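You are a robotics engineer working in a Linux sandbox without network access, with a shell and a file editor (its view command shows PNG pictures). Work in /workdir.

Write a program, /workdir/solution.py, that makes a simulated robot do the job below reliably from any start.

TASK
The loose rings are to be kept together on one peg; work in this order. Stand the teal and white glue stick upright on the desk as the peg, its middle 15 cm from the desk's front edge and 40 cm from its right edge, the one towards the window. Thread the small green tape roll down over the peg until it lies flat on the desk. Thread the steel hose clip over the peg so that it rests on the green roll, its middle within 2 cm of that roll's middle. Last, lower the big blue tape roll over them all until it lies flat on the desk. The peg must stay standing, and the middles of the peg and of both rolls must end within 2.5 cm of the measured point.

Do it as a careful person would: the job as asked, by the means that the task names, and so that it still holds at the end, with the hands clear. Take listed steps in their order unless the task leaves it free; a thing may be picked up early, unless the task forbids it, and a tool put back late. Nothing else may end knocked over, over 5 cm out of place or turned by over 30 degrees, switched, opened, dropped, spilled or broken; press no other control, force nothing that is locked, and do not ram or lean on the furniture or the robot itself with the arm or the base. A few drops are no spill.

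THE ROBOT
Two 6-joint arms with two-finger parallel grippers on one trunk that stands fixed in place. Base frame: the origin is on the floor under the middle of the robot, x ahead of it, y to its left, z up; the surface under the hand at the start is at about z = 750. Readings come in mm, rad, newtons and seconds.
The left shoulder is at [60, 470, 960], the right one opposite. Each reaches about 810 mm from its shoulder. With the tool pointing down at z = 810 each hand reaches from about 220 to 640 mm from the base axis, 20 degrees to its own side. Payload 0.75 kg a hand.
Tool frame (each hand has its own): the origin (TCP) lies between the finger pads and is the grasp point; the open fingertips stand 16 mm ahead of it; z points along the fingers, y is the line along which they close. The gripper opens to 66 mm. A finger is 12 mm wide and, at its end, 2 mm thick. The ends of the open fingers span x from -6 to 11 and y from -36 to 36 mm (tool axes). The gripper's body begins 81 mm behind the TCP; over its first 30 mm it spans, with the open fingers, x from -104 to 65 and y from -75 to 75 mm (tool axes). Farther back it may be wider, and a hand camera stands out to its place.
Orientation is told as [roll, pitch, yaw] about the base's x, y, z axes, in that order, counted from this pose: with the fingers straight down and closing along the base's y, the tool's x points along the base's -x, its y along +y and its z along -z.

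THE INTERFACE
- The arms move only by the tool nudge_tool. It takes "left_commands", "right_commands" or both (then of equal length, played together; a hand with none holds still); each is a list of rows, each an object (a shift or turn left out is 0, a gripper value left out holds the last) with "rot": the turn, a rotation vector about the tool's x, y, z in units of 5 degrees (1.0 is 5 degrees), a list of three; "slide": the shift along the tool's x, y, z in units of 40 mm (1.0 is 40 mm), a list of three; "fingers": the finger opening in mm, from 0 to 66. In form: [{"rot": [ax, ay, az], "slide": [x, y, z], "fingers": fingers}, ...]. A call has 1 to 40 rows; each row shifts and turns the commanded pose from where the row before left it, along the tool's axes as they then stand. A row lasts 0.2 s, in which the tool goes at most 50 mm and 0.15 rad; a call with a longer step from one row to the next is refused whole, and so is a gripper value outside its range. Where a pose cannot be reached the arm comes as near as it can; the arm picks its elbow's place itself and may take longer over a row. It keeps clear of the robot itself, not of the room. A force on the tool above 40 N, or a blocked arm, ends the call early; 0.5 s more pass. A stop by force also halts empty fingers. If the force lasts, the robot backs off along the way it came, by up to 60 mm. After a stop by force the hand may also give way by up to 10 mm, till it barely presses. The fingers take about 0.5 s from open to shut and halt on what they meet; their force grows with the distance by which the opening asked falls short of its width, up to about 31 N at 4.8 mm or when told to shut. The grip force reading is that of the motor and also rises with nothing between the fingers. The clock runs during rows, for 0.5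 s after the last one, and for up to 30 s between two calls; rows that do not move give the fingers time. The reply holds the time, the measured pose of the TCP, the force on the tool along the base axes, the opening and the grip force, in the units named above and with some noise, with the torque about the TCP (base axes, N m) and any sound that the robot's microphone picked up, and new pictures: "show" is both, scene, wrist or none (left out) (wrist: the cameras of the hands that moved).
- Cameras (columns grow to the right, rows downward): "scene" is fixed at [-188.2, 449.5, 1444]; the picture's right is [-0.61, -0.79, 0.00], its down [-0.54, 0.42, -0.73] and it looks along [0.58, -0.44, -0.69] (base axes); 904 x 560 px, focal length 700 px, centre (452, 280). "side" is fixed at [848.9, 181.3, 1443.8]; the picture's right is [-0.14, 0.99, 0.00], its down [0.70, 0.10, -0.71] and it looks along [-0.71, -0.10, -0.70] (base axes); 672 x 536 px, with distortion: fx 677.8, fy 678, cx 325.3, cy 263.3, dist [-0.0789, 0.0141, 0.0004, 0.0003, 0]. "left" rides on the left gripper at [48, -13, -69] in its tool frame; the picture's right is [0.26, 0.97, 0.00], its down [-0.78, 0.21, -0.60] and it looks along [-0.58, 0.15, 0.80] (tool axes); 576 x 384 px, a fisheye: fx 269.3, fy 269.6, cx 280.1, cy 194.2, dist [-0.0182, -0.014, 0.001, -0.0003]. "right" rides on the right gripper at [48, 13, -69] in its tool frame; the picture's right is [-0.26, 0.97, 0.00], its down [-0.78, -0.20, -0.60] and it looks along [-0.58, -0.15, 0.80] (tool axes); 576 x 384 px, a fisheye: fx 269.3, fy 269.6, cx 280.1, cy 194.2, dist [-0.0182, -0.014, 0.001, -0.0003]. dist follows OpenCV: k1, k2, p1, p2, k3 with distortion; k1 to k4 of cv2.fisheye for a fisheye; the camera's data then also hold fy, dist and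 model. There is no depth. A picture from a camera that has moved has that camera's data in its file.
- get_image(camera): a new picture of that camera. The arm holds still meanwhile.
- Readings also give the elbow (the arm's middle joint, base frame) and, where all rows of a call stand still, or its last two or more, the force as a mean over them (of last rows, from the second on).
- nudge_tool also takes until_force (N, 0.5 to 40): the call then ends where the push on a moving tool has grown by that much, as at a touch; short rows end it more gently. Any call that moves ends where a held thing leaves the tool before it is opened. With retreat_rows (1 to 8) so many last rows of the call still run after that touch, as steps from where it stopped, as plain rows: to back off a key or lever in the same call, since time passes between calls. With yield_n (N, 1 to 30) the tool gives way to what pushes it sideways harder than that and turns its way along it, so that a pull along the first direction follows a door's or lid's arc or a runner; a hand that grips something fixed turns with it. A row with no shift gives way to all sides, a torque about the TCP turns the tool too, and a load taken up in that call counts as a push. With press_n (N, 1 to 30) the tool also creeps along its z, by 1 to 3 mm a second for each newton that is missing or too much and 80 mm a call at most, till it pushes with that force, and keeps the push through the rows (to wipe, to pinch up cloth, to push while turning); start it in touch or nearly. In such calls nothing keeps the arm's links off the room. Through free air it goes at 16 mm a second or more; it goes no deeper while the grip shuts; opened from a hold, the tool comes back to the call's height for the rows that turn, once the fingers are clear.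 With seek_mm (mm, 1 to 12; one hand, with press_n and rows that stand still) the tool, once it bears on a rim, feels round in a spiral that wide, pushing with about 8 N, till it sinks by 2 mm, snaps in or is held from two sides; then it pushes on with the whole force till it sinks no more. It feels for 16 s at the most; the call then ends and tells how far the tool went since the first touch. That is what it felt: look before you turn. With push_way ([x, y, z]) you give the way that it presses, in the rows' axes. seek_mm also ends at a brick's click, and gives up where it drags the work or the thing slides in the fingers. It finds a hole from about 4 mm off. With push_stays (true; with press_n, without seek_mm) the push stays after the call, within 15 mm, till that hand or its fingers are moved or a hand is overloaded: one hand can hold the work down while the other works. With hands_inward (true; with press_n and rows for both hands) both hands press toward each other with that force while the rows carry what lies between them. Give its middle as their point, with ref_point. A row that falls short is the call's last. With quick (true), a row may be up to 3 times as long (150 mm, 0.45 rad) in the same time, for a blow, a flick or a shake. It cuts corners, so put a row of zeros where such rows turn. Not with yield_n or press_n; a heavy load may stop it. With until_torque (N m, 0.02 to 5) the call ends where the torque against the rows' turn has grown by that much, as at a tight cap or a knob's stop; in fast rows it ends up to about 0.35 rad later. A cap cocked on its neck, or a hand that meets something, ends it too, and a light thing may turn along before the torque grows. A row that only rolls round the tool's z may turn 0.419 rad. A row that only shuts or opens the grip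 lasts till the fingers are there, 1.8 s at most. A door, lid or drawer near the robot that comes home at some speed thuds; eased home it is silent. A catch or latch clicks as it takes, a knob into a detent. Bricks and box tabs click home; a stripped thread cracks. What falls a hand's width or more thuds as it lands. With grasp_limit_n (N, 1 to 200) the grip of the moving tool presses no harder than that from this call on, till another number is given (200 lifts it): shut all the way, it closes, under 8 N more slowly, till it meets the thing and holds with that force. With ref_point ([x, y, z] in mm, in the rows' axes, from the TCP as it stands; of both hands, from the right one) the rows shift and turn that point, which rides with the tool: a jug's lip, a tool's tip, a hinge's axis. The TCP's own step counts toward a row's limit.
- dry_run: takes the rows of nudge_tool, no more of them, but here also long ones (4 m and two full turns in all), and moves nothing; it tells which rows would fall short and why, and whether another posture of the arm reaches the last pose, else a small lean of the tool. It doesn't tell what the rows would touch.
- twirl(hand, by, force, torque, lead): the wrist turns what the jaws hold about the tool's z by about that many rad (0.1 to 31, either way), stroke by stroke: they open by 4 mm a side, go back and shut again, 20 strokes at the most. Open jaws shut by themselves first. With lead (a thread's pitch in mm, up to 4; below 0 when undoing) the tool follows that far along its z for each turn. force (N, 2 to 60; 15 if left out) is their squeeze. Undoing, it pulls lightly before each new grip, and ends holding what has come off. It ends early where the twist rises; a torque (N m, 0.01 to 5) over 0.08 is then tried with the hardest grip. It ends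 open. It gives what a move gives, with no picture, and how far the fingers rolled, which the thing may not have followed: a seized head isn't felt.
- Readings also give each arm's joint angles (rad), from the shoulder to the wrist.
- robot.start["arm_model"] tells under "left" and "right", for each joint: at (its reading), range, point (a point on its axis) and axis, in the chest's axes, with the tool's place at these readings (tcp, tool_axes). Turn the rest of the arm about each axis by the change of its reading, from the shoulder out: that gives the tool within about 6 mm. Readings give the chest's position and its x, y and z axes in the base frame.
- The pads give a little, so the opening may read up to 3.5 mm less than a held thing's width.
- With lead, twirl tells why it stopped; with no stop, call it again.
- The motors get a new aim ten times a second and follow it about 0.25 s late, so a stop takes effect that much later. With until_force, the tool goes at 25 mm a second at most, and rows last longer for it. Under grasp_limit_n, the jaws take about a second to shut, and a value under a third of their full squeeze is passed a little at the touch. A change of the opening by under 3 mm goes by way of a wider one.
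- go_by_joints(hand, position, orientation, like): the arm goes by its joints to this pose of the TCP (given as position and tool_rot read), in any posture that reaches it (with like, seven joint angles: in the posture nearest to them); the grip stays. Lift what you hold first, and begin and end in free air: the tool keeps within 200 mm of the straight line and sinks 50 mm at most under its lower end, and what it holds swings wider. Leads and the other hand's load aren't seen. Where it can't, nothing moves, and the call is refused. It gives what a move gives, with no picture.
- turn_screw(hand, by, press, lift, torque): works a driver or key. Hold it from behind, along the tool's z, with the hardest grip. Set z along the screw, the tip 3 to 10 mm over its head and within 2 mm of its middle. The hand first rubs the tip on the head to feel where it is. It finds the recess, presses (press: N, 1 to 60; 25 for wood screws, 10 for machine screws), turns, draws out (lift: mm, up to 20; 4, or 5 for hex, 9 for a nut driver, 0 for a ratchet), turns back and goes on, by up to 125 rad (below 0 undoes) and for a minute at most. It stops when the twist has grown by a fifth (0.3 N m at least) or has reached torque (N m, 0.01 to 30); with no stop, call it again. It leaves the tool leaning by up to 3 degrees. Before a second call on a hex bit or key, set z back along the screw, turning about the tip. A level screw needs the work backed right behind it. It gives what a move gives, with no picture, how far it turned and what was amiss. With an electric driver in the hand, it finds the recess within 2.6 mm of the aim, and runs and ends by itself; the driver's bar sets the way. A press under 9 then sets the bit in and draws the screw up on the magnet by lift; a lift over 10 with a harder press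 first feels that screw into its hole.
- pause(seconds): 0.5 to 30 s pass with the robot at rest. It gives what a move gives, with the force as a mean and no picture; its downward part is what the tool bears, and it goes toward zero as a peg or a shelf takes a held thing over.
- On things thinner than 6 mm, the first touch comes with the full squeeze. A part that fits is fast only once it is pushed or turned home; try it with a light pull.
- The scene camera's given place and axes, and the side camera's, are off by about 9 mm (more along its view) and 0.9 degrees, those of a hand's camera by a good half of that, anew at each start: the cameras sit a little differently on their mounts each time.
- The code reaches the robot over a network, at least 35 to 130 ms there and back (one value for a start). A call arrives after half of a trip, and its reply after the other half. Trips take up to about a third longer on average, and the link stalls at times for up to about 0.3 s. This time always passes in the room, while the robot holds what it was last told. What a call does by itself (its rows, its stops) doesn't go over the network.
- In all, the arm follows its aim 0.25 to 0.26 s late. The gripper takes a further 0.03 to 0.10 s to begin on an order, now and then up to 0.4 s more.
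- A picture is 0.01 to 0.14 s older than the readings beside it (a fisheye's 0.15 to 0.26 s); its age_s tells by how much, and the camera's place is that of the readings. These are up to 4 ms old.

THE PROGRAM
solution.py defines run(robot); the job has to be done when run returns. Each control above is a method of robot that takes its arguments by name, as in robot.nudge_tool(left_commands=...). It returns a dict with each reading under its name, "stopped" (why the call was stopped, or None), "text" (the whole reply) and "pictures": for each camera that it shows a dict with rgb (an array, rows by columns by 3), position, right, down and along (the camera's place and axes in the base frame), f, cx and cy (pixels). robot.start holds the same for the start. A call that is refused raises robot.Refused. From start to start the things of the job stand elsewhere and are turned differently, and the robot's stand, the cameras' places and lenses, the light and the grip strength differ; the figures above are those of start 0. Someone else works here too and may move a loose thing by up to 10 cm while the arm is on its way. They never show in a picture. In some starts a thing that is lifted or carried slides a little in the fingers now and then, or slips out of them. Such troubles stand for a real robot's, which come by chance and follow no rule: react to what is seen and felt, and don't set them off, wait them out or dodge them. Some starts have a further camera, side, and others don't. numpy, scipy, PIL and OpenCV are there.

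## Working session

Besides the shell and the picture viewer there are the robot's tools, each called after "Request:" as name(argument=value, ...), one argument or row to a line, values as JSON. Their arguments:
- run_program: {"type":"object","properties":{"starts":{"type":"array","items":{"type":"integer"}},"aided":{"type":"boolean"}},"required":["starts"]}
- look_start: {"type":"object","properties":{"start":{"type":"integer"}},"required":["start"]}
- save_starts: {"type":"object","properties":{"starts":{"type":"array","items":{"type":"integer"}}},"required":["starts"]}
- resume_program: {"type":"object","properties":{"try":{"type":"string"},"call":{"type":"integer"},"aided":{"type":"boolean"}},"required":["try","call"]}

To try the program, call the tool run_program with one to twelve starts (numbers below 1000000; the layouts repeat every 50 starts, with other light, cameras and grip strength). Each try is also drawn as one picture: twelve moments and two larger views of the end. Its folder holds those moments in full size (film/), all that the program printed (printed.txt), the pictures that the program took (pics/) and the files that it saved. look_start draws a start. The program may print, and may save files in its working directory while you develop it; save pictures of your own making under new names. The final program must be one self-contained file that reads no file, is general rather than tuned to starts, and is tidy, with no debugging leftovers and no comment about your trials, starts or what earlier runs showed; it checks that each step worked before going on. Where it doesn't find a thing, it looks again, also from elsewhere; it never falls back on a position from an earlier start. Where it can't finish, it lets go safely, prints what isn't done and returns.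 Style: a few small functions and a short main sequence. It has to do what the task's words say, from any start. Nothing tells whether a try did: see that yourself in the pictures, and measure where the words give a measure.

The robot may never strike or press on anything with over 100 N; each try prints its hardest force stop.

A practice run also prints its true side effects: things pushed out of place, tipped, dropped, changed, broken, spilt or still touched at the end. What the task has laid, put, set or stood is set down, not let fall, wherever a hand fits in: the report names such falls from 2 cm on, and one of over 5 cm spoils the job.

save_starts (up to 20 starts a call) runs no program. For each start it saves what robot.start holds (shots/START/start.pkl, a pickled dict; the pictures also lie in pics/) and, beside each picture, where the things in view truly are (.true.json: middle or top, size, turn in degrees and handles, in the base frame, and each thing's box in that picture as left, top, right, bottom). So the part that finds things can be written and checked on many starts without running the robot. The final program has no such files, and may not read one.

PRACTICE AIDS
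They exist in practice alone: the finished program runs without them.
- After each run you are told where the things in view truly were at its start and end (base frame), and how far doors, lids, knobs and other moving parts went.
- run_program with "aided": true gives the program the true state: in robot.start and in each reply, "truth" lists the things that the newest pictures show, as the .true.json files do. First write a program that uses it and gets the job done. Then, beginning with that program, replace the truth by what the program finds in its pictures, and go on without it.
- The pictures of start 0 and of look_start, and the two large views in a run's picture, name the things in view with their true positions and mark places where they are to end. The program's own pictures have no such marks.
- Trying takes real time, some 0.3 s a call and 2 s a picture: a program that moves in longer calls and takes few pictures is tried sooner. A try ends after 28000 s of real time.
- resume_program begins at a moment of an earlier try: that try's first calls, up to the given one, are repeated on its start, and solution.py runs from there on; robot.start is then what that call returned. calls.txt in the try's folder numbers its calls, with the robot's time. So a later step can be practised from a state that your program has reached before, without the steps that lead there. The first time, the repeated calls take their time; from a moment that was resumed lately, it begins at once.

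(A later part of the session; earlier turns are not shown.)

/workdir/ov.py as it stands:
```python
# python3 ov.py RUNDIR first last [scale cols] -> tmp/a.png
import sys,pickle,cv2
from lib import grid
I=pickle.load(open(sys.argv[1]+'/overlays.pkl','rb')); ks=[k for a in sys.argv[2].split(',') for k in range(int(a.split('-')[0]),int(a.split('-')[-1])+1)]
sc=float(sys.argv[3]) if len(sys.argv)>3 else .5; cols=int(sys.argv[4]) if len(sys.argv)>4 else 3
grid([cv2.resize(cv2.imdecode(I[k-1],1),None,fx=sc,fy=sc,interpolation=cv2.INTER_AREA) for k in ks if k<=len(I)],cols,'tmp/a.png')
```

```bash
cd /workdir && cat p4_job.py spy.py shim.py build.sh
```

```text
# ---------------------------------------------------------------- looking around

PINCH = np.array([4.0, 0.0, 10.0])      # the middle of the pads' contact, in the tool's axes
PARKED = {"left": tool_frame([300, 380, 980], -20), "right": tool_frame([300, -380, 980], 20)}
CORNER_POSTS = [(350, -330, -70), (340, -400, -50), (400, -300, -80), (400, -430, -90)]
POSTS = [("right", 330, -300, 45), ("right", 330, -130, 50), ("left", 320, 330, -10), ("left", 330, 220, -45),
         ("left", 380, 430, -60), ("right", 320, -200, 0), ("right", 330, -380, 10), ("right", 420, -220, 80),
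         ("left", 320, 120, 0), ("left", 330, 400, 30), ("left", 420, 250, -80), ("right", 320, -30, 20)]


def call_on(world, hand):
    """Take the other hand out of this one's way."""
    for other in world.hands:
        if other is not hand and apart(other.frame[:3, 3], PARKED[other.side][:3, 3]) > 40:
            other.travel(PARKED[other.side])


def find_desk(world):
    hand, sightings = world.right, 0
    call_on(world, hand)
    for x, y, yaw in CORNER_POSTS * 2:
        hand.travel(tool_frame([x, y, TRAVEL_Z + 20], yaw))
        sightings += world.desk in world.look(hand, world.desk)
        if sightings == 2:
            return
    raise Trouble("the desk's corner was not found")


def find_things(world):
    """Look from one post after the other till no thing is missing."""
    for side, x, y, yaw in POSTS:
        missing = [thing for thing in (world.blue, world.green, world.peg, world.clip) if thing.frame is None]
        if not missing:
            return
        hand = getattr(world, side)
        call_on(world, hand)
        hand.travel(tool_frame([x, y, TRAVEL_Z], yaw))
        world.look(hand, *missing)
    for thing in world.things:
        if thing.frame is None:
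            raise Trouble(f"the {thing.name} was not found")


# ---------------------------------------------------------------- planning

def grips(thing):
    """The tool's frames on a thing, in the thing's frame, each with a cost."""
    hold = thing.hold
    for rank, lean in enumerate(hold.leans):
        for side in {hold.radius, -hold.radius}:
            yield rank * .15, tool_frame([0, side, hold.height], 0, lean) @ pose(-PINCH)


def best_turn(world, hand, thing, frame, grip, opening, yaws):
    """Turn a grip round a thing at a frame; gives the least cost, by room and reach, and the tool's frame."""
    tools = np.array([frame @ tool_frame(0, yaw, 180) @ grip for yaw in yaws])
    points = np.array([carried(tool, gripper_points(opening)) for tool in tools])
    depth, _, height = within(world.desk.frame, points).T
    room = np.array([np.maximum(FREE_DEPTH - depth, height - EQUIPMENT_HEIGHT).min(0)]
                    + [other.clearance(points) for other in world.others(thing)])
    costs = np.where(room > 0, 3 * np.exp(-abs(room) / 7), np.inf).sum(0) + [hand.strain(tool) for tool in tools]
    return costs.min(), tools[costs.argmin()]


def plan(world, hands, thing, spot):
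    """The best hand to bring a thing to a spot, with its frames there and at the thing; None if there is none."""
    best, least = None, np.inf
    for hand in hands:
        for cost, grip in grips(thing):
            to_take, take = best_turn(world, hand, thing, thing.frame, grip, thing.hold.before, thing.yaws)
            to_give, give = best_turn(world, hand, thing, pose(spot), grip, thing.hold.width, Thing.yaws)
            if cost + to_take + to_give < least:
                best, least = (hand, take, give), cost + to_take + to_give
    return best


def free_spots(world, thing, hands):
    """Empty places on the desk for a thing, the roomiest and easiest to reach for these hands first."""
    depths = np.arange(thing.radius + 20, FREE_DEPTH - thing.radius - 20, 15)
    spots = carried(world.desk.frame, lattice(depths, range(100, 900, 15), [0]))
    room = apart(spots, world.goal) - (world.green.radius if thing is world.blue else world.blue.radius) * (thing is not world.peg)
    for other in world.others(thing):
        room = np.minimum(room, apart(spots, other.foot) - other.radius)
    room -= thing.radius
    reach = np.max([apart(spots, hand.points[1]) for hand in hands], 0)
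    order = np.argsort(np.exp(-room / 15) * 3 + np.exp((reach - 620) / 30))
    return spots[order[room[order] > 10]][:60:4]


# ---------------------------------------------------------------- handling

def pick(world, hand, thing, tool):
    """Come down on a thing with open fingers, looking at each step, and grip it."""
    planned = thing.frame
    call_on(world, hand)
    hand.travel(tool)
    hand.fingers(thing.hold.before)
    for height in (70, 40, 22, 0, None):
        if thing not in world.look(hand, thing):
            thing.frame = None
            raise Trouble(f"the {thing.name} is not where it was")
        moved = difference(thing.frame, planned)
        if np.linalg.norm(moved[:3]) > 12 or np.linalg.norm(moved[3:]) > .35:
            raise Trouble(f"the {thing.name} has moved")
        if height is not None:
            hand.move(shifted(tool, moved[:3] + UP * height), 1.2 + height / 40)
    hand.fingers(0)
    if not -5 < hand.opening - thing.hold.width < 3:
        hand.fingers(thing.hold.before)
        raise Trouble(f"the fingers missed the {thing.name}")
    hand.load, hand.grip = thing, np.linalg.solve(hand.frame, thing.frame)
    world.look(hand)
    hand.rise()


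def level(hand, tool, foot):
    """A frame near the tool's that has the held thing upright with its foot at a place."""
    axes = turn(np.cross((tool @ hand.grip)[:3, 2], UP)) @ tool[:3, :3]
    return pose(foot - axes @ hand.grip[:3, 3], axes)


def place(world, hand, tool, seat):
    """Lower the held thing, looking at each step, till it bears on its seat, and let go."""
    thing = hand.load
    world.look(hand)
    hand.travel(tool)
    heights = [h for h in (106, 88, 60, 38, 24, 10) if seat()[2] + 4 < DESK_Z + h < (hand.frame @ hand.grip)[2, 3]]
    for height in heights:
        world.look(hand)
        hand.move(level(hand, tool, np.r_[seat()[:2], DESK_Z + height]))
    world.look(hand)
    for _ in range(3):
        gap = hand.glide(level(hand, tool, seat() - 2.5 * UP), 4)[2] - 2.5
        if gap < 1:
            break
    if gap > 3:
        raise Trouble(f"the {thing.name} does not go down")
    frame = hand.frame @ hand.grip
    hand.fingers(thing.hold.after)
    hand.load = None
    world.put(thing, pose(np.r_[frame[:2, 3], seat()[2]], turn(UP * np.arctan2(frame[1, 0], frame[0, 0]))), 2)
    world.look(hand)
    hand.rise()
    world.look(hand)


def seat_of(world, thing):
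    """Where a thing's foot belongs."""
    if thing is world.peg:
        return world.goal
    if thing is world.blue:
        return world.green.foot
    return world.peg.foot + UP * world.green.height * (thing is world.clip)


def is_seated(world, thing):
    play = 12 if thing is world.peg else thing.hole - (world.green if thing is world.blue else world.peg).radius + 3
    return thing.upright and np.linalg.norm(thing.foot - seat_of(world, thing)) < play


def advance(world, thing):
    """Bring a thing to its seat, or else clear the way or bring it within the right hand's reach."""
    later = world.things[world.things.index(thing) + 1:]
    in_way = [ring for ring in later if apart(ring.foot, world.goal) < ring.radius + max(thing.radius, 25) + 10]
    way = None if in_way else plan(world, [world.right], thing, seat_of(world, thing))
    if way:
        pick(world, way[0], thing, way[1])
        return place(world, way[0], way[2], lambda: seat_of(world, thing))
    thing = in_way[-1] if in_way else thing
    for spot in free_spots(world, thing, world.hands):
        way = plan(world, world.hands, thing, spot)
        if way:
            pick(world, way[0], thing, way[1])
            return place(world, way[0], way[2], lambda: spot)
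    raise Trouble(f"no hand can move the {thing.name}")


def run(robot):
    world = World(robot)
    find_desk(world)
    for _ in range(14):
        find_things(world)
        thing = next((thing for thing in world.things if not is_seated(world, thing)), None)
        if thing is None:
            break
        try:
            advance(world, thing)
        except Trouble as trouble:
            print(trouble)
            for hand in world.hands:
                hand.rise()
                if hand.load:
                    return
# development helpers: log every fit, draw overlays
import pickle as _pk, time as _time
np.set_printoptions(precision=1,suppress=True,linewidth=200)
TRUE={'glue stick':'glue stick','green tape roll':'insulating tape','hose clip':'hose clip','blue tape roll':'masking tape'}
class SPY: lines=[]; image=None; truth={}; images=[]; n=0; reply=None; log=[]; echo=False
def say(*a):
    SPY.lines.append(' '.join(str(x) for x in a))
    if SPY.echo: print(SPY.lines[-1])
def true_foot(thing):
    if thing.name=='desk':
        t=SPY.truth.get('teal desk front strip'); return None if t is None else np.array([t['top'][0]-135,t['top'][1]-870,750])
    t=SPY.truth.get(TRUE.get(thing.name))
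    if t is None: return None
    c=np.array([*t['centre'][:2],t['foot_top_z'][0]]) if 'foot_top_z' in t else np.array(t['centre'])
    if thing.name=='hose clip': a=np.radians(t['yaw']); c=c+3.7*np.array([-np.sin(a),np.cos(a),0])
    return c
_fit,_best,_view,_look=fit_outline,best_place,Hand.view,World.look
def fit_outline(view,thing,frame,spread,others=()):
    r=_fit(view,thing,frame,spread,others); name=getattr(thing,'name','fingers')
    if r[2]>.1:
        d=difference(r[0],frame); say('    fit %-6s vis %.2f match %.2f'%(name[:6],r[2],r[3]),'shift',d[:3],np.degrees(d[3:]))
        p,ah,m=thing.outline(within(r[0],view.eye)); px,n=view.across(carried(r[0],p),carried(r[0],ah)); off,w=view.edges(px,n,m,thing.thin,2)
        if SPY.image is None: SPY.image=cv2.resize(view.rgb[...,::-1].astype(np.uint8),None,fx=2,fy=2,interpolation=cv2.INTER_CUBIC)
        ok=view.shows(px)
        for o in others: ok&=~o.hides(carried(r[0],p),view.eye)
        for q,o,ww in zip(px[ok],off[ok],w[ok]): cv2.circle(SPY.image,tuple(((q+.5)*2-.5).round().astype(int).tolist()),1,(0,255,255) if abs(o)<1 and ww>0 else (0,0,255),-1)
    return r
def best_place(view,thing,feet,axes):
    t=_time.process_time(); r=_best(view,thing,feet,axes)
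    if r[1]>0: say('    best %-6s %.2f'%(getattr(thing,'name','fingers')[:6],r[1]),None if r[0] is None else r[0][:3,3],len(feet),'%.1fs'%(_time.process_time()-t))
    return r
def view(s):
    v=_view(s)
    if SPY.image is None: SPY.image=cv2.resize(v.rgb[...,::-1].astype(np.uint8),None,fx=2,fy=2,interpolation=cv2.INTER_CUBIC)
    return v
def look(s,hand,*wanted):
    SPY.n+=1; SPY.image=None; say('look',SPY.n,hand.side,hand.frame[:3,3],[w.name[:5] for w in wanted])
    seen=_look(s,hand,*wanted); out=[]
    for t in seen:
        c=true_foot(t); out.append('%s %s'%(t.name[:5],t.foot if c is None else 'err'+str(t.foot-c)))
    say('    seen','; '.join(out),'| offsets',np.degrees(hand.offsets))
    cv2.putText(SPY.image,str(SPY.n),(10,40),0,1.3,(255,255,255),2); SPY.images.append(cv2.imencode('.jpg',SPY.image,[1,90])[1])
    return seen
Hand.view,World.look=view,look
def note(reply):
    SPY.truth.update({t['name']:t for t in reply.get('truth',[])}); return reply
import traceback as _tb
class _Robot:
    def __init__(s,r): s.r=r; s.start=note(r.start); s.Refused=r.Refused; s.n=0; SPY.log.append(('start',{},s.strip(r.start)))
    def strip(s,reply):
        c=dict(reply); c['pictures']={k:{a:b for a,b in v.items() if a!='rgb'} for k,v in reply.get('pictures',{}).items()}; c['call']=s.n; return c
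    def __getattr__(s,name):
        def call(**k):
            r=note(getattr(s.r,name)(**k)); s.n+=1; SPY.call=s.n; SPY.log.append((name,k,s.strip(r))); SPY.reply=r
            if r.get('stopped'): say('!!! stopped',r['stopped'])
            extra=[l for l in r['text'].split('\n') if l.split(':')[0] not in r]
            if extra: say('!!! text',extra)
            return r
        return call
def _wrap(owner,name,fmt):
    f=getattr(owner,name) if owner else globals()[name]
    def g(*a,**k):
        if not owner: say('==',name,fmt(a,None),'call',getattr(SPY,'call',0))
        r=f(*a,**k)
        if owner: say('   ',name,fmt(a,r))
        return r
    setattr(owner,name,g) if owner else globals().__setitem__(name,g)
def _yl(T): return '%s yaw %.0f lean %.0f'%(T[:3,3],np.degrees(np.arctan2(-T[0,1],T[1,1])),np.degrees(np.arcsin(-T[2,0])))
_wrap(Hand,'glide',lambda a,r:'%s %s err %s t=%.0f'%(a[0].side,_yl(a[1]),r,SPY.reply['time_s']))
_wrap(Hand,'fingers',lambda a,r:'%s -> %s'%(a[1],a[0].opening))
_wrap(None,'pick',lambda a,r:'%s %s %s'%(a[1].side,a[2].name,_yl(a[3])))
_wrap(None,'place',lambda a,r:'%s %s %s'%(a[1].side,a[1].load.name,_yl(a[2])))
_print=print
def print(*a): say('PRINT',*a); _print(*a)
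_run=run
def run(robot):
    try: _run(_Robot(robot))
    except Exception: say(_tb.format_exc()); _print(_tb.format_exc()[-400:])
    open('out.txt','w').write('\n'.join(SPY.lines)); _pk.dump(SPY.log,open('log.pkl','wb')); _pk.dump(SPY.images,open('overlays.pkl','wb'))
#!/bin/sh
cd /workdir
cat p1_vision.py p2_arm.py p3_world.py p4_job.py > final.py
cat final.py spy.py > core.py
if [ "$1" = dev ]; then cat core.py shim.py > solution.py; else cp final.py solution.py; fi
python3 -m py_compile solution.py
```

```bash
cd /workdir && ls runs/ runs/011_start1 && grep -n -E "^==|PRINT|!!!" runs/011_start1/out.txt && sed -n 235,330p runs/011_start1/out.txt | cut -c1-190
```

```text
runs/:
003_start0
004_start0
004_start11
004_start2
004_start22
005_start0
006_start0
007_start11
007_start2
008_start11
009_start1
009_start19
009_start25
009_start32
009_start6
009_start8
010_start6
011_start1

runs/011_start1:
calls.txt
film
film.png
log.pkl
out.txt
overlays.pkl
pics
printed.txt
solution.py
41:== pick right glue stick [438.4 -33.7 832.7] yaw 50 lean 15 call 14
77:== place right glue stick [ 409.  -116.8  832.6] yaw 50 lean 15 call 31
124:== pick right green tape roll [284.3 -80.7 773.6] yaw 50 lean 10 call 54
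162:== place right green tape roll [ 405.6 -110.6  773.4] yaw 40 lean 10 call 73
225:== pick right hose clip [ 478.3 -296.7  770.6] yaw -25 lean 15 call 100
231:PRINT the hose clip has moved
232:== pick right hose clip [ 479.9 -295.8  770.2] yaw 0 lean 5 call 103
248:PRINT the hose clip has moved
250:== pick right hose clip [ 467.2 -357.3  770.7] yaw -40 lean 15 call 111
256:PRINT the hose clip has moved
257:== pick right hose clip [ 469.  -354.5  770.3] yaw 30 lean 5 call 114
291:== place right hose clip [ 407.1 -109.2  789.1] yaw 40 lean 5 call 133
346:== pick right blue tape roll [391.1 109.5 781.3] yaw 74 lean 30 call 153
381:== place right blue tape roll [402.2 -63.5 781.6] yaw -0 lean 30 call 175
look 38 right [ 479.1 -294.5  899.1] ['hose ']
    fit hose c vis 1.00 match 0.96 shift [ 1.1 -0.5  0.4] [ 0.  -0.1 -0. ]
    seen hose  err[ 2.7  2.3 -0.1] | offsets [ 0.1  0.2  0.1  0.8 -1.4  1.9]
    glide right [ 480.  -295.9  840.2] yaw 0 lean 5 err [-1.2 -1.1 -1. ] t=158
look 39 right [ 478.8 -297.   839.2] ['hose ']
    fit hose c vis 1.00 match 0.96 shift [-0.8 -0.6 -1.1] [-0.1  0.2 -0.1]
    seen hose  err[ 2.7  2.2 -0.1] | offsets [ 0.1  0.1  0.   0.8 -1.4  1.9]
    glide right [ 480.1 -296.   810.2] yaw 0 lean 5 err [-0.3  2.   1.2] t=160
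look 40 right [ 479.8 -294.   811.4] ['hose ']
    fit hose c vis 1.00 match 0.00 shift [0. 0. 0.] [0. 0. 0.]
    best hose c 0.60 [ 466.5 -356.7  750. ] 9890 0.3s
    fit hose c vis 1.00 match 1.00 shift [-0.3  0.3  0.5] [-0.3  0.1 -0.2]
    seen hose  err[3.1 3.5 0. ] | offsets [ 0.1  0.1  0.1  0.9 -1.5  1.9]
PRINT the hose clip has moved
    glide right [ 480.  -293.9  900. ] yaw 0 lean 5 err [-0.2  1.  -3.4] t=164
== pick right hose clip [ 467.2 -357.3  770.7] yaw -40 lean 15 call 111
    glide right [ 467.2 -357.3  900. ] yaw -40 lean 15 err [ 0.9 -1.4  1.8] t=167
    fingers 62 -> 62.1
look 41 right [ 467.5 -358.9  901.6] ['hose ']
    fit hose c vis 1.00 match 1.00 shift [-0.5  1.4 -0.8] [0.1 0.1 0.2]
    seen hose  err[3.2 4.  0. ] | offsets [ 0.1  0.1 -0.1  0.7 -1.4  1.9]
PRINT the hose clip has moved
== pick right hose clip [ 469.  -354.5  770.3] yaw 30 lean 5 call 114
    glide right [ 469.  -354.5  900. ] yaw 30 lean 5 err [-0.3  0.2  1.5] t=173
    fingers 62 -> 62.1
look 42 right [ 469.3 -353.7  902.1] ['hose ']
    fit glue s vis 0.30 match 0.91 shift [1.5 1.8 1.8] [ 0.1 -0.  -0.3]
    fit green  vis 0.65 match 1.00 shift [2.4 1.  1.4] [ 0.2  0.  -0.5]
    fit hose c vis 1.00 match 0.96 shift [ 1.3 -1.5  0.5] [-0.  -0.2  0.1]
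    seen green err[ 1.   0.8 -0.1]; hose  err[ 3.1  3.  -0. ] | offsets [ 0.2  0.2  0.   0.6 -1.3  1.8]
    glide right [ 468.9 -355.4  840.3] yaw 30 lean 5 err [-0.5  1.  -0.3] t=177
look 43 right [ 468.4 -354.4  840. ] ['hose ']
    fit hose c vis 1.00 match 0.98 shift [ 0.  -0.3 -0.1] [-0.1  0.1 -0.1]
    seen hose  err[ 3.1  3.  -0. ] | offsets [ 0.2  0.2  0.   0.6 -1.3  1.8]
    glide right [ 469.  -355.5  810.3] yaw 30 lean 5 err [-1.6 -1.2 -1. ] t=180
look 44 right [ 467.4 -356.6  809.3] ['hose ']
    fit hose c vis 1.00 match 0.96 shift [-0.5 -0.1 -0.6] [-0.1  0.1  0. ]
    seen hose  err[ 3.1  2.9 -0. ] | offsets [ 0.2  0.2 -0.   0.6 -1.3  1.8]
    glide right [ 469.  -355.5  792.3] yaw 30 lean 5 err [-1.2  1.4  0.4] t=182
    glide right [ 469.  -355.5  792.3] yaw 30 lean 5 err [-1.2 -1.3 -2.5] t=183
    glide right [ 469.  -355.5  792.3] yaw 30 lean 5 err [-0.7  0.4 -1.6] t=184
look 45 right [ 468.3 -355.1  790.7] ['hose ']
    fit hose c vis 1.00 match 0.94 shift [-0.6 -0.  -0.4] [-0.2  0.2  0. ]
    seen hose  err[ 3.1  2.9 -0. ] | offsets [ 0.2  0.1 -0.   0.6 -1.4  1.8]
    glide right [ 469.  -355.5  770.3] yaw 30 lean 5 err [1.2 1.1 2.8] t=186
    glide right [ 469.  -355.5  770.3] yaw 30 lean 5 err [ 3.1 -1.5  0. ] t=187
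    glide right [ 469.  -355.5  770.3] yaw 30 lean 5 err [-2.1  1.1 -1.3] t=188
    glide right [ 469.  -355.5  770.3] yaw 30 lean 5 err [-1.6 -2.4 -0.8] t=189
look 46 right [ 467.4 -357.9  769.5] ['hose ']
    fit hose c vis 1.00 match 0.92 shift [0.1 0.1 0.1] [-0.4  0.2  0.1]
    seen hose  err[ 3.3  3.  -0. ] | offsets [ 0.2  0.1 -0.   0.6 -1.4  1.7]
    fingers 0 -> 40.0
look 47 right [ 467.8 -357.5  770.2] []
    fit hose c vis 0.73 match 0.86 shift [-0.3 -1.6  1.4] [-1.  -0.1  0. ]
    seen hose  err[2.9 1.4 1.4] | offsets [ 0.2  0.1 -0.   0.6 -1.4  1.7]
    glide right [ 467.8 -357.5  900. ] yaw 30 lean 5 err [ 2.8 -1.1  1.2] t=196
== place right hose clip [ 407.1 -109.2  789.1] yaw 40 lean 5 call 133
look 48 right [ 470.5 -358.6  901.2] []
    fit hose c vis 0.73 match 0.77 shift [-0.3  0.2  0.9] [-0.2  2.2 -0. ]
    seen hose  err[2.6 2.2 2.5] | offsets [ 0.2  0.1 -0.   0.6 -1.4  1.7]
    glide right [ 407.1 -109.2  900. ] yaw 40 lean 5 err [-1.   0.2  2.6] t=200
look 49 right [ 406.1 -108.9  902.6] []
    fit hose c vis 0.73 match 0.69 shift [-0.1 -0.4 -0.5] [-0.3 -1.   0. ]
    fit glue s vis 0.89 match 0.80 shift [ 0.1 -0.1  1.2] [-0.3 -0.1 -0.1]
    fit green  vis 0.81 match 0.92 shift [ 0.4 -0.1  0.5] [-0.1 -0.1  0.5]
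    seen hose  err[0.9 1.2 1.7]; glue  err[1.5 0.9 0. ]; green err[ 1.2  0.9 -0.1] | offsets [ 0.2  0.2  0.   0.7 -1.5  1.7]
    glide right [ 406.1 -110.1  874.5] yaw 40 lean 7 err [ 0.6 -0.7 -1.5] t=202
look 50 right [ 406.7 -110.8  872.9] []
    fit hose c vis 0.73 match 0.83 shift [0.1 0.  0. ] [-0.1 -0.5 -0. ]
    fit glue s vis 0.72 match 0.91 shift [-0.3 -0.6 -0.4] [-0.  -0.1  0.1]
    fit green  vis 0.76 match 0.83 shift [-0.3 -0.6  0.3] [-0.1 -0.   0.4]
    seen hose  err[0.2 1.3 0.9]; glue  err[1.5 0.9 0. ]; green err[ 1.2  0.8 -0. ] | offsets [ 0.2  0.2 -0.   0.7 -1.5  1.7]
    glide right [ 406.1 -110.2  856.5] yaw 40 lean 6 err [1.1 1.5 1.8] t=205
    glide right [ 406.1 -110.2  856.5] yaw 40 lean 6 err [-0.9 -0.5 -0.9] t=206
look 51 right [ 405.3 -110.7  855.5] []
    fit hose c vis 0.73 match 0.89 shift [ 0.1 -0.   0. ] [ 0.3 -0.4 -0. ]
    fit glue s vis 0.58 match 0.74 shift [-0.2 -0.1  2.2] [-0.  -0.2  0.2]
    fit green  vis 0.73 match 0.80 shift [ 0.1 -0.   0.3] [-0.1 -0.   0.4]
    seen hose  err[1.6 1.5 0.5]; glue  err[1.5 0.9 0.1]; green err[ 1.2  0.8 -0.1] | offsets [ 0.1  0.3 -0.   0.8 -1.6  1.7]
    glide right [ 406.1 -110.1  828.4] yaw 40 lean 6 err [1.  1.1 1.3] t=208
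    glide right [ 406.1 -110.1  828.4] yaw 40 lean 6 err [ 0.   0.1 -0.9] t=209
look 52 right [ 406.1 -110.   827.6] []
    fit hose c vis 0.40 match 0.89 shift [ 0.3  1.3 -2.2] [-2.3  1.8  0.1]
    fit glue s vis 0.68 match 0.76 shift [ 0.7 -0.1 -0.8] [0.2 0.  0.2]
    fit green  vis 0.71 match 0.72 shift [ 0.2 -0.4  0.1] [ 0.  -0.   0.3]
    seen hose  err[ 2.3  1.7 -1.6]; glue  err[1.5 0.9 0. ]; green err[ 1.1  0.7 -0.1] | offsets [ 0.2  0.3 -0.   0.8 -1.5  1.7]
    glide right [ 405.2 -112.2  808.7] yaw 40 lean 9 err [-0.4 -0.5 -0.4] t=212
look 53 right [ 404.7 -112.7  808.3] []
    fit hose c vis 0.44 match 0.67 shift [-0.  -0.1  0.2] [-0.3 -0.   0. ]
    fit glue s vis 0.76 match 0.68 shift [0.4 0.3 0.1] [-0.2 -0.4  0. ]
    fit green  vis 0.64 match 0.65 shift [ 0.1  0.1 -0.5] [0.  0.  0.3]
    seen hose  err[1.8 3.1 0.8]; glue  err[1.5 0.9 0.1]; green err[ 1.1  0.6 -0.1] | offsets [ 0.2  0.3  0.   0.8 -1.5  1.7]
    glide right [ 405.2 -112.2  794.5] yaw 40 lean 9 err [ 0.2 -0.2  0.7] t=214
look 54 right [ 405.4 -112.4  795.2] []
    fit hose c vis 0.44 match 0.52 shift [ 0.1  0.1 -0.2] [ 0.2 -0.6 -0. ]
    fit glue s vis 0.84 match 0.71 shift [-0.4 -0.2  0.3] [ 0.2 -0.6  0.3]
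```

```bash
cd /workdir && sed -n 330,450p runs/011_start1/out.txt | cut -c1-170; python3 ov.py runs/011_start1 37,38,41,42,46,47 0.45 3
```

```text
    fit glue s vis 0.84 match 0.71 shift [-0.4 -0.2  0.3] [ 0.2 -0.6  0.3]
    fit green  vis 0.51 match 0.81 shift [-0.6 -0.4  0.4] [-0.1  0.2  0.4]
    seen glue  err[1.5 0.8 0.1]; green err[ 1.   0.5 -0.1] | offsets [ 0.2  0.3 -0.1  0.8 -1.4  1.7]
    glide right [ 405.2 -112.2  786.8] yaw 40 lean 9 err [0.1 0.7 2.2] t=216
    fingers 56 -> 55.4
look 55 right [ 404.5 -111.   787.5] []
    fit glue s vis 0.77 match 0.75 shift [-0.2  0.3  0.4] [ 0.2 -0.5  0.3]
    fit green  vis 0.46 match 0.77 shift [-0.2  0.3 -0.3] [-0.   0.   0.1]
    fit hose c vis 0.71 match 0.82 shift [ 0.1 -0.3 -1.1] [-0.1  0.   0.5]
    seen glue  err[1.5 0.9 0.1]; green err[ 0.9  0.6 -0. ]; hose  err[ 0.9  2.  -0.3] | offsets [ 0.1  0.3 -0.1  0.8 -1.4  1.7]
    glide right [ 404.6 -111.1  900. ] yaw 40 lean 9 err [ 0.1 -1.9 -1.7] t=221
look 56 right [ 404.6 -113.   898.3] []
    fit glue s vis 1.00 match 0.88 shift [0.9 0.7 1.4] [ 0.1 -0.2 -0. ]
    fit green  vis 0.54 match 0.73 shift [-0.   0.1  0.8] [-0.  -0.1 -0.1]
    fit hose c vis 0.69 match 0.88 shift [ 0.4 -0.3 -0.2] [-0.   0.   0.1]
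    seen glue  err[1.4 0.9 0.1]; green err[ 0.7  0.7 -0. ]; hose  err[ 0.9  1.8 -0.3] | offsets [ 0.1  0.4 -0.1  0.9 -1.3  1.7]
== pick right blue tape roll [391.1 109.5 781.3] yaw 74 lean 30 call 153
    glide right [391.1 109.5 900. ] yaw 74 lean 30 err [-2.4  1.2 -1.3] t=226
    fingers 40 -> 39.9
look 57 right [388.6 111.5 898.4] ['blue ']
    fit blue t vis 0.44 match 0.98 shift [-0.5 -0.9 -5. ] [-0.2  0.1  0.9]
    seen blue  err[ 0.8  0.6 -0.3] | offsets [ 0.1  0.2 -0.2  0.9 -1.2  1.7]
    glide right [391.2 109.7 851.3] yaw 74 lean 30 err [ 1.7 -1.3 -0.2] t=230
look 58 right [392.9 108.4 851.1] ['blue ']
    fit blue t vis 0.74 match 0.85 shift [ 0.5 -0.  -1.5] [-0.  -0.2  0.9]
    seen blue  err[ 0.9  0.7 -0.3] | offsets [ 0.1  0.1 -0.3  0.9 -1.2  1.8]
    glide right [391.3 109.8 821.3] yaw 74 lean 30 err [-3.4  0.6 -1.6] t=232
    glide right [391.3 109.8 821.3] yaw 74 lean 30 err [ 2.4 -1.8 -2.7] t=234
    glide right [391.3 109.8 821.3] yaw 74 lean 30 err [-0.6  0.3 -2.9] t=234
    glide right [391.3 109.8 821.3] yaw 74 lean 30 err [0.2 1.  2.3] t=235
look 59 right [391.6 110.8 823.5] ['blue ']
    fit blue t vis 0.76 match 0.85 shift [0.4 0.7 0.1] [ 0.1 -0.3  0.8]
    seen blue  err[ 0.9  0.8 -0.3] | offsets [ 0.1  0.1 -0.3  0.9 -1.1  1.8]
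    glide right [391.4 109.9 803.3] yaw 74 lean 30 err [-0.4 -0.4  2.8] t=238
    glide right [391.4 109.9 803.3] yaw 74 lean 30 err [-0.5  0.6  0.9] t=239
look 60 right [390.9 110.5 804.1] ['blue ']
    fit blue t vis 0.75 match 0.81 shift [-0.3 -0.6 -1.6] [-0.3  0.3  1.2]
    seen blue  err[ 1.   0.9 -0.3] | offsets [ 0.1  0.  -0.3  0.9 -1.2  1.8]
    glide right [391.4 109.9 781.3] yaw 74 lean 30 err [ 0.3 -3.2 -4.7] t=241
    glide right [391.4 109.9 781.3] yaw 74 lean 30 err [-0.4  1.6  1.2] t=242
    glide right [391.4 109.9 781.3] yaw 74 lean 30 err [ 0.6 -2.6 -2.9] t=243
    glide right [391.4 109.9 781.3] yaw 74 lean 30 err [-1.2  2.4  1.2] t=244
look 61 right [390.3 112.4 782.5] ['blue ']
    fit blue t vis 0.80 match 0.83 shift [-0.   0.7  0.6] [ 0.  -0.2  0.6]
    seen blue  err[ 1.   0.9 -0.3] | offsets [ 0.1  0.1 -0.3  0.9 -1.2  1.9]
    fingers 0 -> 17.4
look 62 right [390.4 111.8 782.3] []
    fit blue t vis 0.68 match 0.81 shift [-1.1  2.3  0.3] [-0.  -0.2  0. ]
    seen blue  err[ 2.4  0.7 -0.1] | offsets [ 0.1  0.1 -0.3  0.9 -1.2  1.9]
    glide right [390.8 112.2 900. ] yaw 74 lean 30 err [-2.2  0.4 -8.1] t=250
    glide right [388.6 112.6 900. ] yaw 74 lean 30 err [ 0.4 -0.5  2. ] t=251
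== place right blue tape roll [402.2 -63.5 781.6] yaw -0 lean 30 call 175
look 63 right [388.9 112.1 902. ] []
    fit blue t vis 0.68 match 0.72 shift [-0.3 -0.4  0.2] [-0.3  0.7  0. ]
    seen blue  err[0.9 1.  0.7] | offsets [ 0.1  0.1 -0.3  0.9 -1.2  1.9]
    glide right [402.2 -63.5 900. ] yaw -0 lean 30 err [ 0.4 -0.3  3.9] t=257
look 64 right [402.6 -63.9 903.9] []
    fit blue t vis 0.68 match 0.70 shift [ 0.3 -0.1 -0.3] [ 0.1 -0.7  0. ]
    fit glue s vis 0.14 match 1.00 shift [-1.   1.3  0.1] [ 0.2  0.1 -0.2]
    fit green  vis 0.15 match 1.00 shift [-0.5  2.3  1. ] [ 0.3 -0.  -0.3]
    fit hose c vis 0.25 match 0.75 shift [-0.2  1.6 -0.2] [ 0.2  0.  -0.1]
    seen blue  err[1.1 2.1 0.3] | offsets [ 0.1  0.1 -0.3  0.9 -1.2  1.9]
    glide right [401.8 -63.7 888.1] yaw 0 lean 30 err [2.1 2.  5.1] t=259
    glide right [401.8 -63.7 888.1] yaw 0 lean 30 err [0.  0.5 0.4] t=260
look 65 right [401.8 -63.1 888.5] []
    fit blue t vis 0.68 match 0.74 shift [-0.  -0.1 -0.1] [-0.1  0.1  0. ]
    fit green  vis 0.21 match 1.00 shift [0.1 2.2 1.1] [ 0.2 -0.1 -0.1]
    fit hose c vis 0.23 match 0.91 shift [0.3 2.2 0.6] [ 0.3 -0.1 -0.1]
    seen blue  err[0.9 2.2 1.1] | offsets [ 0.1  0.1 -0.3  0.9 -1.2  1.9]
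    glide right [401.8 -63.7 870.3] yaw 0 lean 30 err [-0.9 -0.6 -0.5] t=262
look 66 right [400.9 -64.3 869.8] []
    fit blue t vis 0.68 match 0.70 shift [ 0.1  0.1 -0. ] [-0.2 -0.   0. ]
    fit glue s vis 0.15 match 1.00 shift [1.  0.6 0.7] [ 0.  -0.1  0.1]
    fit green  vis 0.14 match 1.00 shift [0.1 1.6 0.6] [ 0.2 -0.  -0.1]
    seen blue  err[0.8 2.3 0.7] | offsets [ 0.1  0.1 -0.3  0.9 -1.2  1.9]
    glide right [401.7 -63.8 842.4] yaw -0 lean 30 err [1.  0.5 0.8] t=265
look 67 right [402.7 -63.3 843.2] []
    fit blue t vis 0.68 match 0.70 shift [-0.  -0.   0.1] [ 0.  -0.1  0. ]
    fit glue s vis 0.15 match 0.82 shift [-0.3  2.   0.9] [ 0.4 -0.2 -0.2]
    fit green  vis 0.16 match 0.62 shift [0.4 1.9 0.7] [ 0.2 -0.1 -0.1]
    seen blue  err[0.7 2.3 0.7] | offsets [ 0.1  0.1 -0.3  0.9 -1.2  1.9]
    glide right [401.8 -63.8 820.3] yaw -0 lean 30 err [ 0.9 -1.2 -1.3] t=267
    glide right [401.8 -63.8 820.3] yaw -0 lean 30 err [-1.3 -0.3 -3.4] t=268
    glide right [401.8 -63.8 820.3] yaw -0 lean 30 err [ 0.3 -0.4 -0.2] t=269
look 68 right [402.  -64.2 820.2] []
    fit blue t vis 0.68 match 0.72 shift [-0. -0. -0.] [ 0.2 -0.1  0. ]
    fit glue s vis 0.23 match 0.82 shift [ 1.2 -0.2  0.3] [-0.1 -0.   0.1]
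    fit hose c vis 0.10 match 1.00 shift [ 0.3 -0.   0.5] [-0. -0.  0.]
    seen blue  err[ 0.9  1.1 -0.2] | offsets [ 0.1  0.1 -0.3  0.9 -1.2  1.9]
    glide right [401.8 -63.6 806.2] yaw 0 lean 30 err [2.  2.3 7.2] t=271
    glide right [401.8 -63.6 806.2] yaw 0 lean 30 err [-0.7 -0.7 -1.8] t=272
look 69 right [401.1 -64.3 804.4] []
    fit blue t vis 0.68 match 0.75 shift [-0. -0. -0.] [-0.1 -0.   0. ]
    fit glue s vis 0.15 match 0.73 shift [0.9 0.7 0.6] [ 0.  -0.1  0.1]
    fit hose c vis 0.25 match 0.92 shift [0.7 1.7 1.5] [ 0.2 -0.2 -0.1]
    seen blue  err[1.9 1.8 1.3] | offsets [ 0.1  0.1 -0.3  0.9 -1.2  1.9]
    glide right [401.8 -63.7 792.3] yaw 0 lean 30 err [-2.4 -1.3 -2. ] t=274
    glide right [401.8 -63.7 792.3] yaw 0 lean 30 err [3.2 1.6 0.6] t=275
    glide right [401.8 -63.7 792.3] yaw 0 lean 30 err [-2.6 -0.  -3.4] t=276
    glide right [401.8 -63.7 792.3] yaw 0 lean 30 err [-0.  -1.7 -0.5] t=277
look 70 right [401.8 -65.3 791.7] []
    fit blue t vis 0.68 match 0.65 shift [-0.  0. -0.] [0. 0. 0.]
    fit hose c vis 0.44 match 0.76 shift [0.4 2.2 0.8] [-0.1 -0.1 -0. ]
    seen blue  err[1.9 1.1 1.2]; hose  err[ 0.9  2.  -0.3] | offsets [ 0.   0.  -0.   1.  -1.2  2. ]
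    glide right [401.9 -63.6 779.8] yaw 0 lean 30 err [1.6 4.  7.5] t=280
    glide right [401.9 -63.6 779.8] yaw 0 lean 30 err [1.7 0.8 2.3] t=281
    fingers 25 -> 25.3
look 71 right [403.5 -63.9 781. ] []
    fit green  vis 0.16 match 0.56 shift [-0.1 -0.9  0.7] [0.1 0.  0. ]
    fit hose c vis 0.29 match 0.79 shift [-0.7 -0.2  0.6] [ 0.  0. -0.]
    fit blue t vis 0.77 match 0.62 shift [-0.3 -0.6 -0.5] [-0.1 -0.1  0.7]
    seen blue  err[ 1.4 -0.8 -0. ] | offsets [ 0.  -0.  -0.1  1.  -1.2  2. ]
    glide right [403.5 -63.6 900. ] yaw -0 lean 30 err [-2.2 -1.9 -7.1] t=286
    glide right [401.3 -65.5 900. ] yaw 0 lean 29 err [ 0.  -0.1  0.4] t=287
look 72 right [401.4 -65.5 900.4] []
    fit glue s vis 0.89 match 0.77 shift [-0.8 -0.7  0.2] [-0.4  0.2 -0.1]
    fit green  vis 0.24 match 0.58 shift [ 0.2 -0.5  0.5] [-0. -0. -0.]
    fit hose c vis 0.71 match 0.68 shift [-0.2 -1.  -0.7] [-0.1  0.   0.3]
    fit blue t vis 0.37 match 0.95 shift [-0.2  1.7 -0.8] [0.1 0.1 0.5]
    seen glue  err[1.6 0.7 0.2]; hose  err[ 1.2  2.5 -0.3]; blue  err[1.3 0.3 0. ] | offsets [ 0.1 -0.1 -0.   0.8 -1.3  2.2]
```

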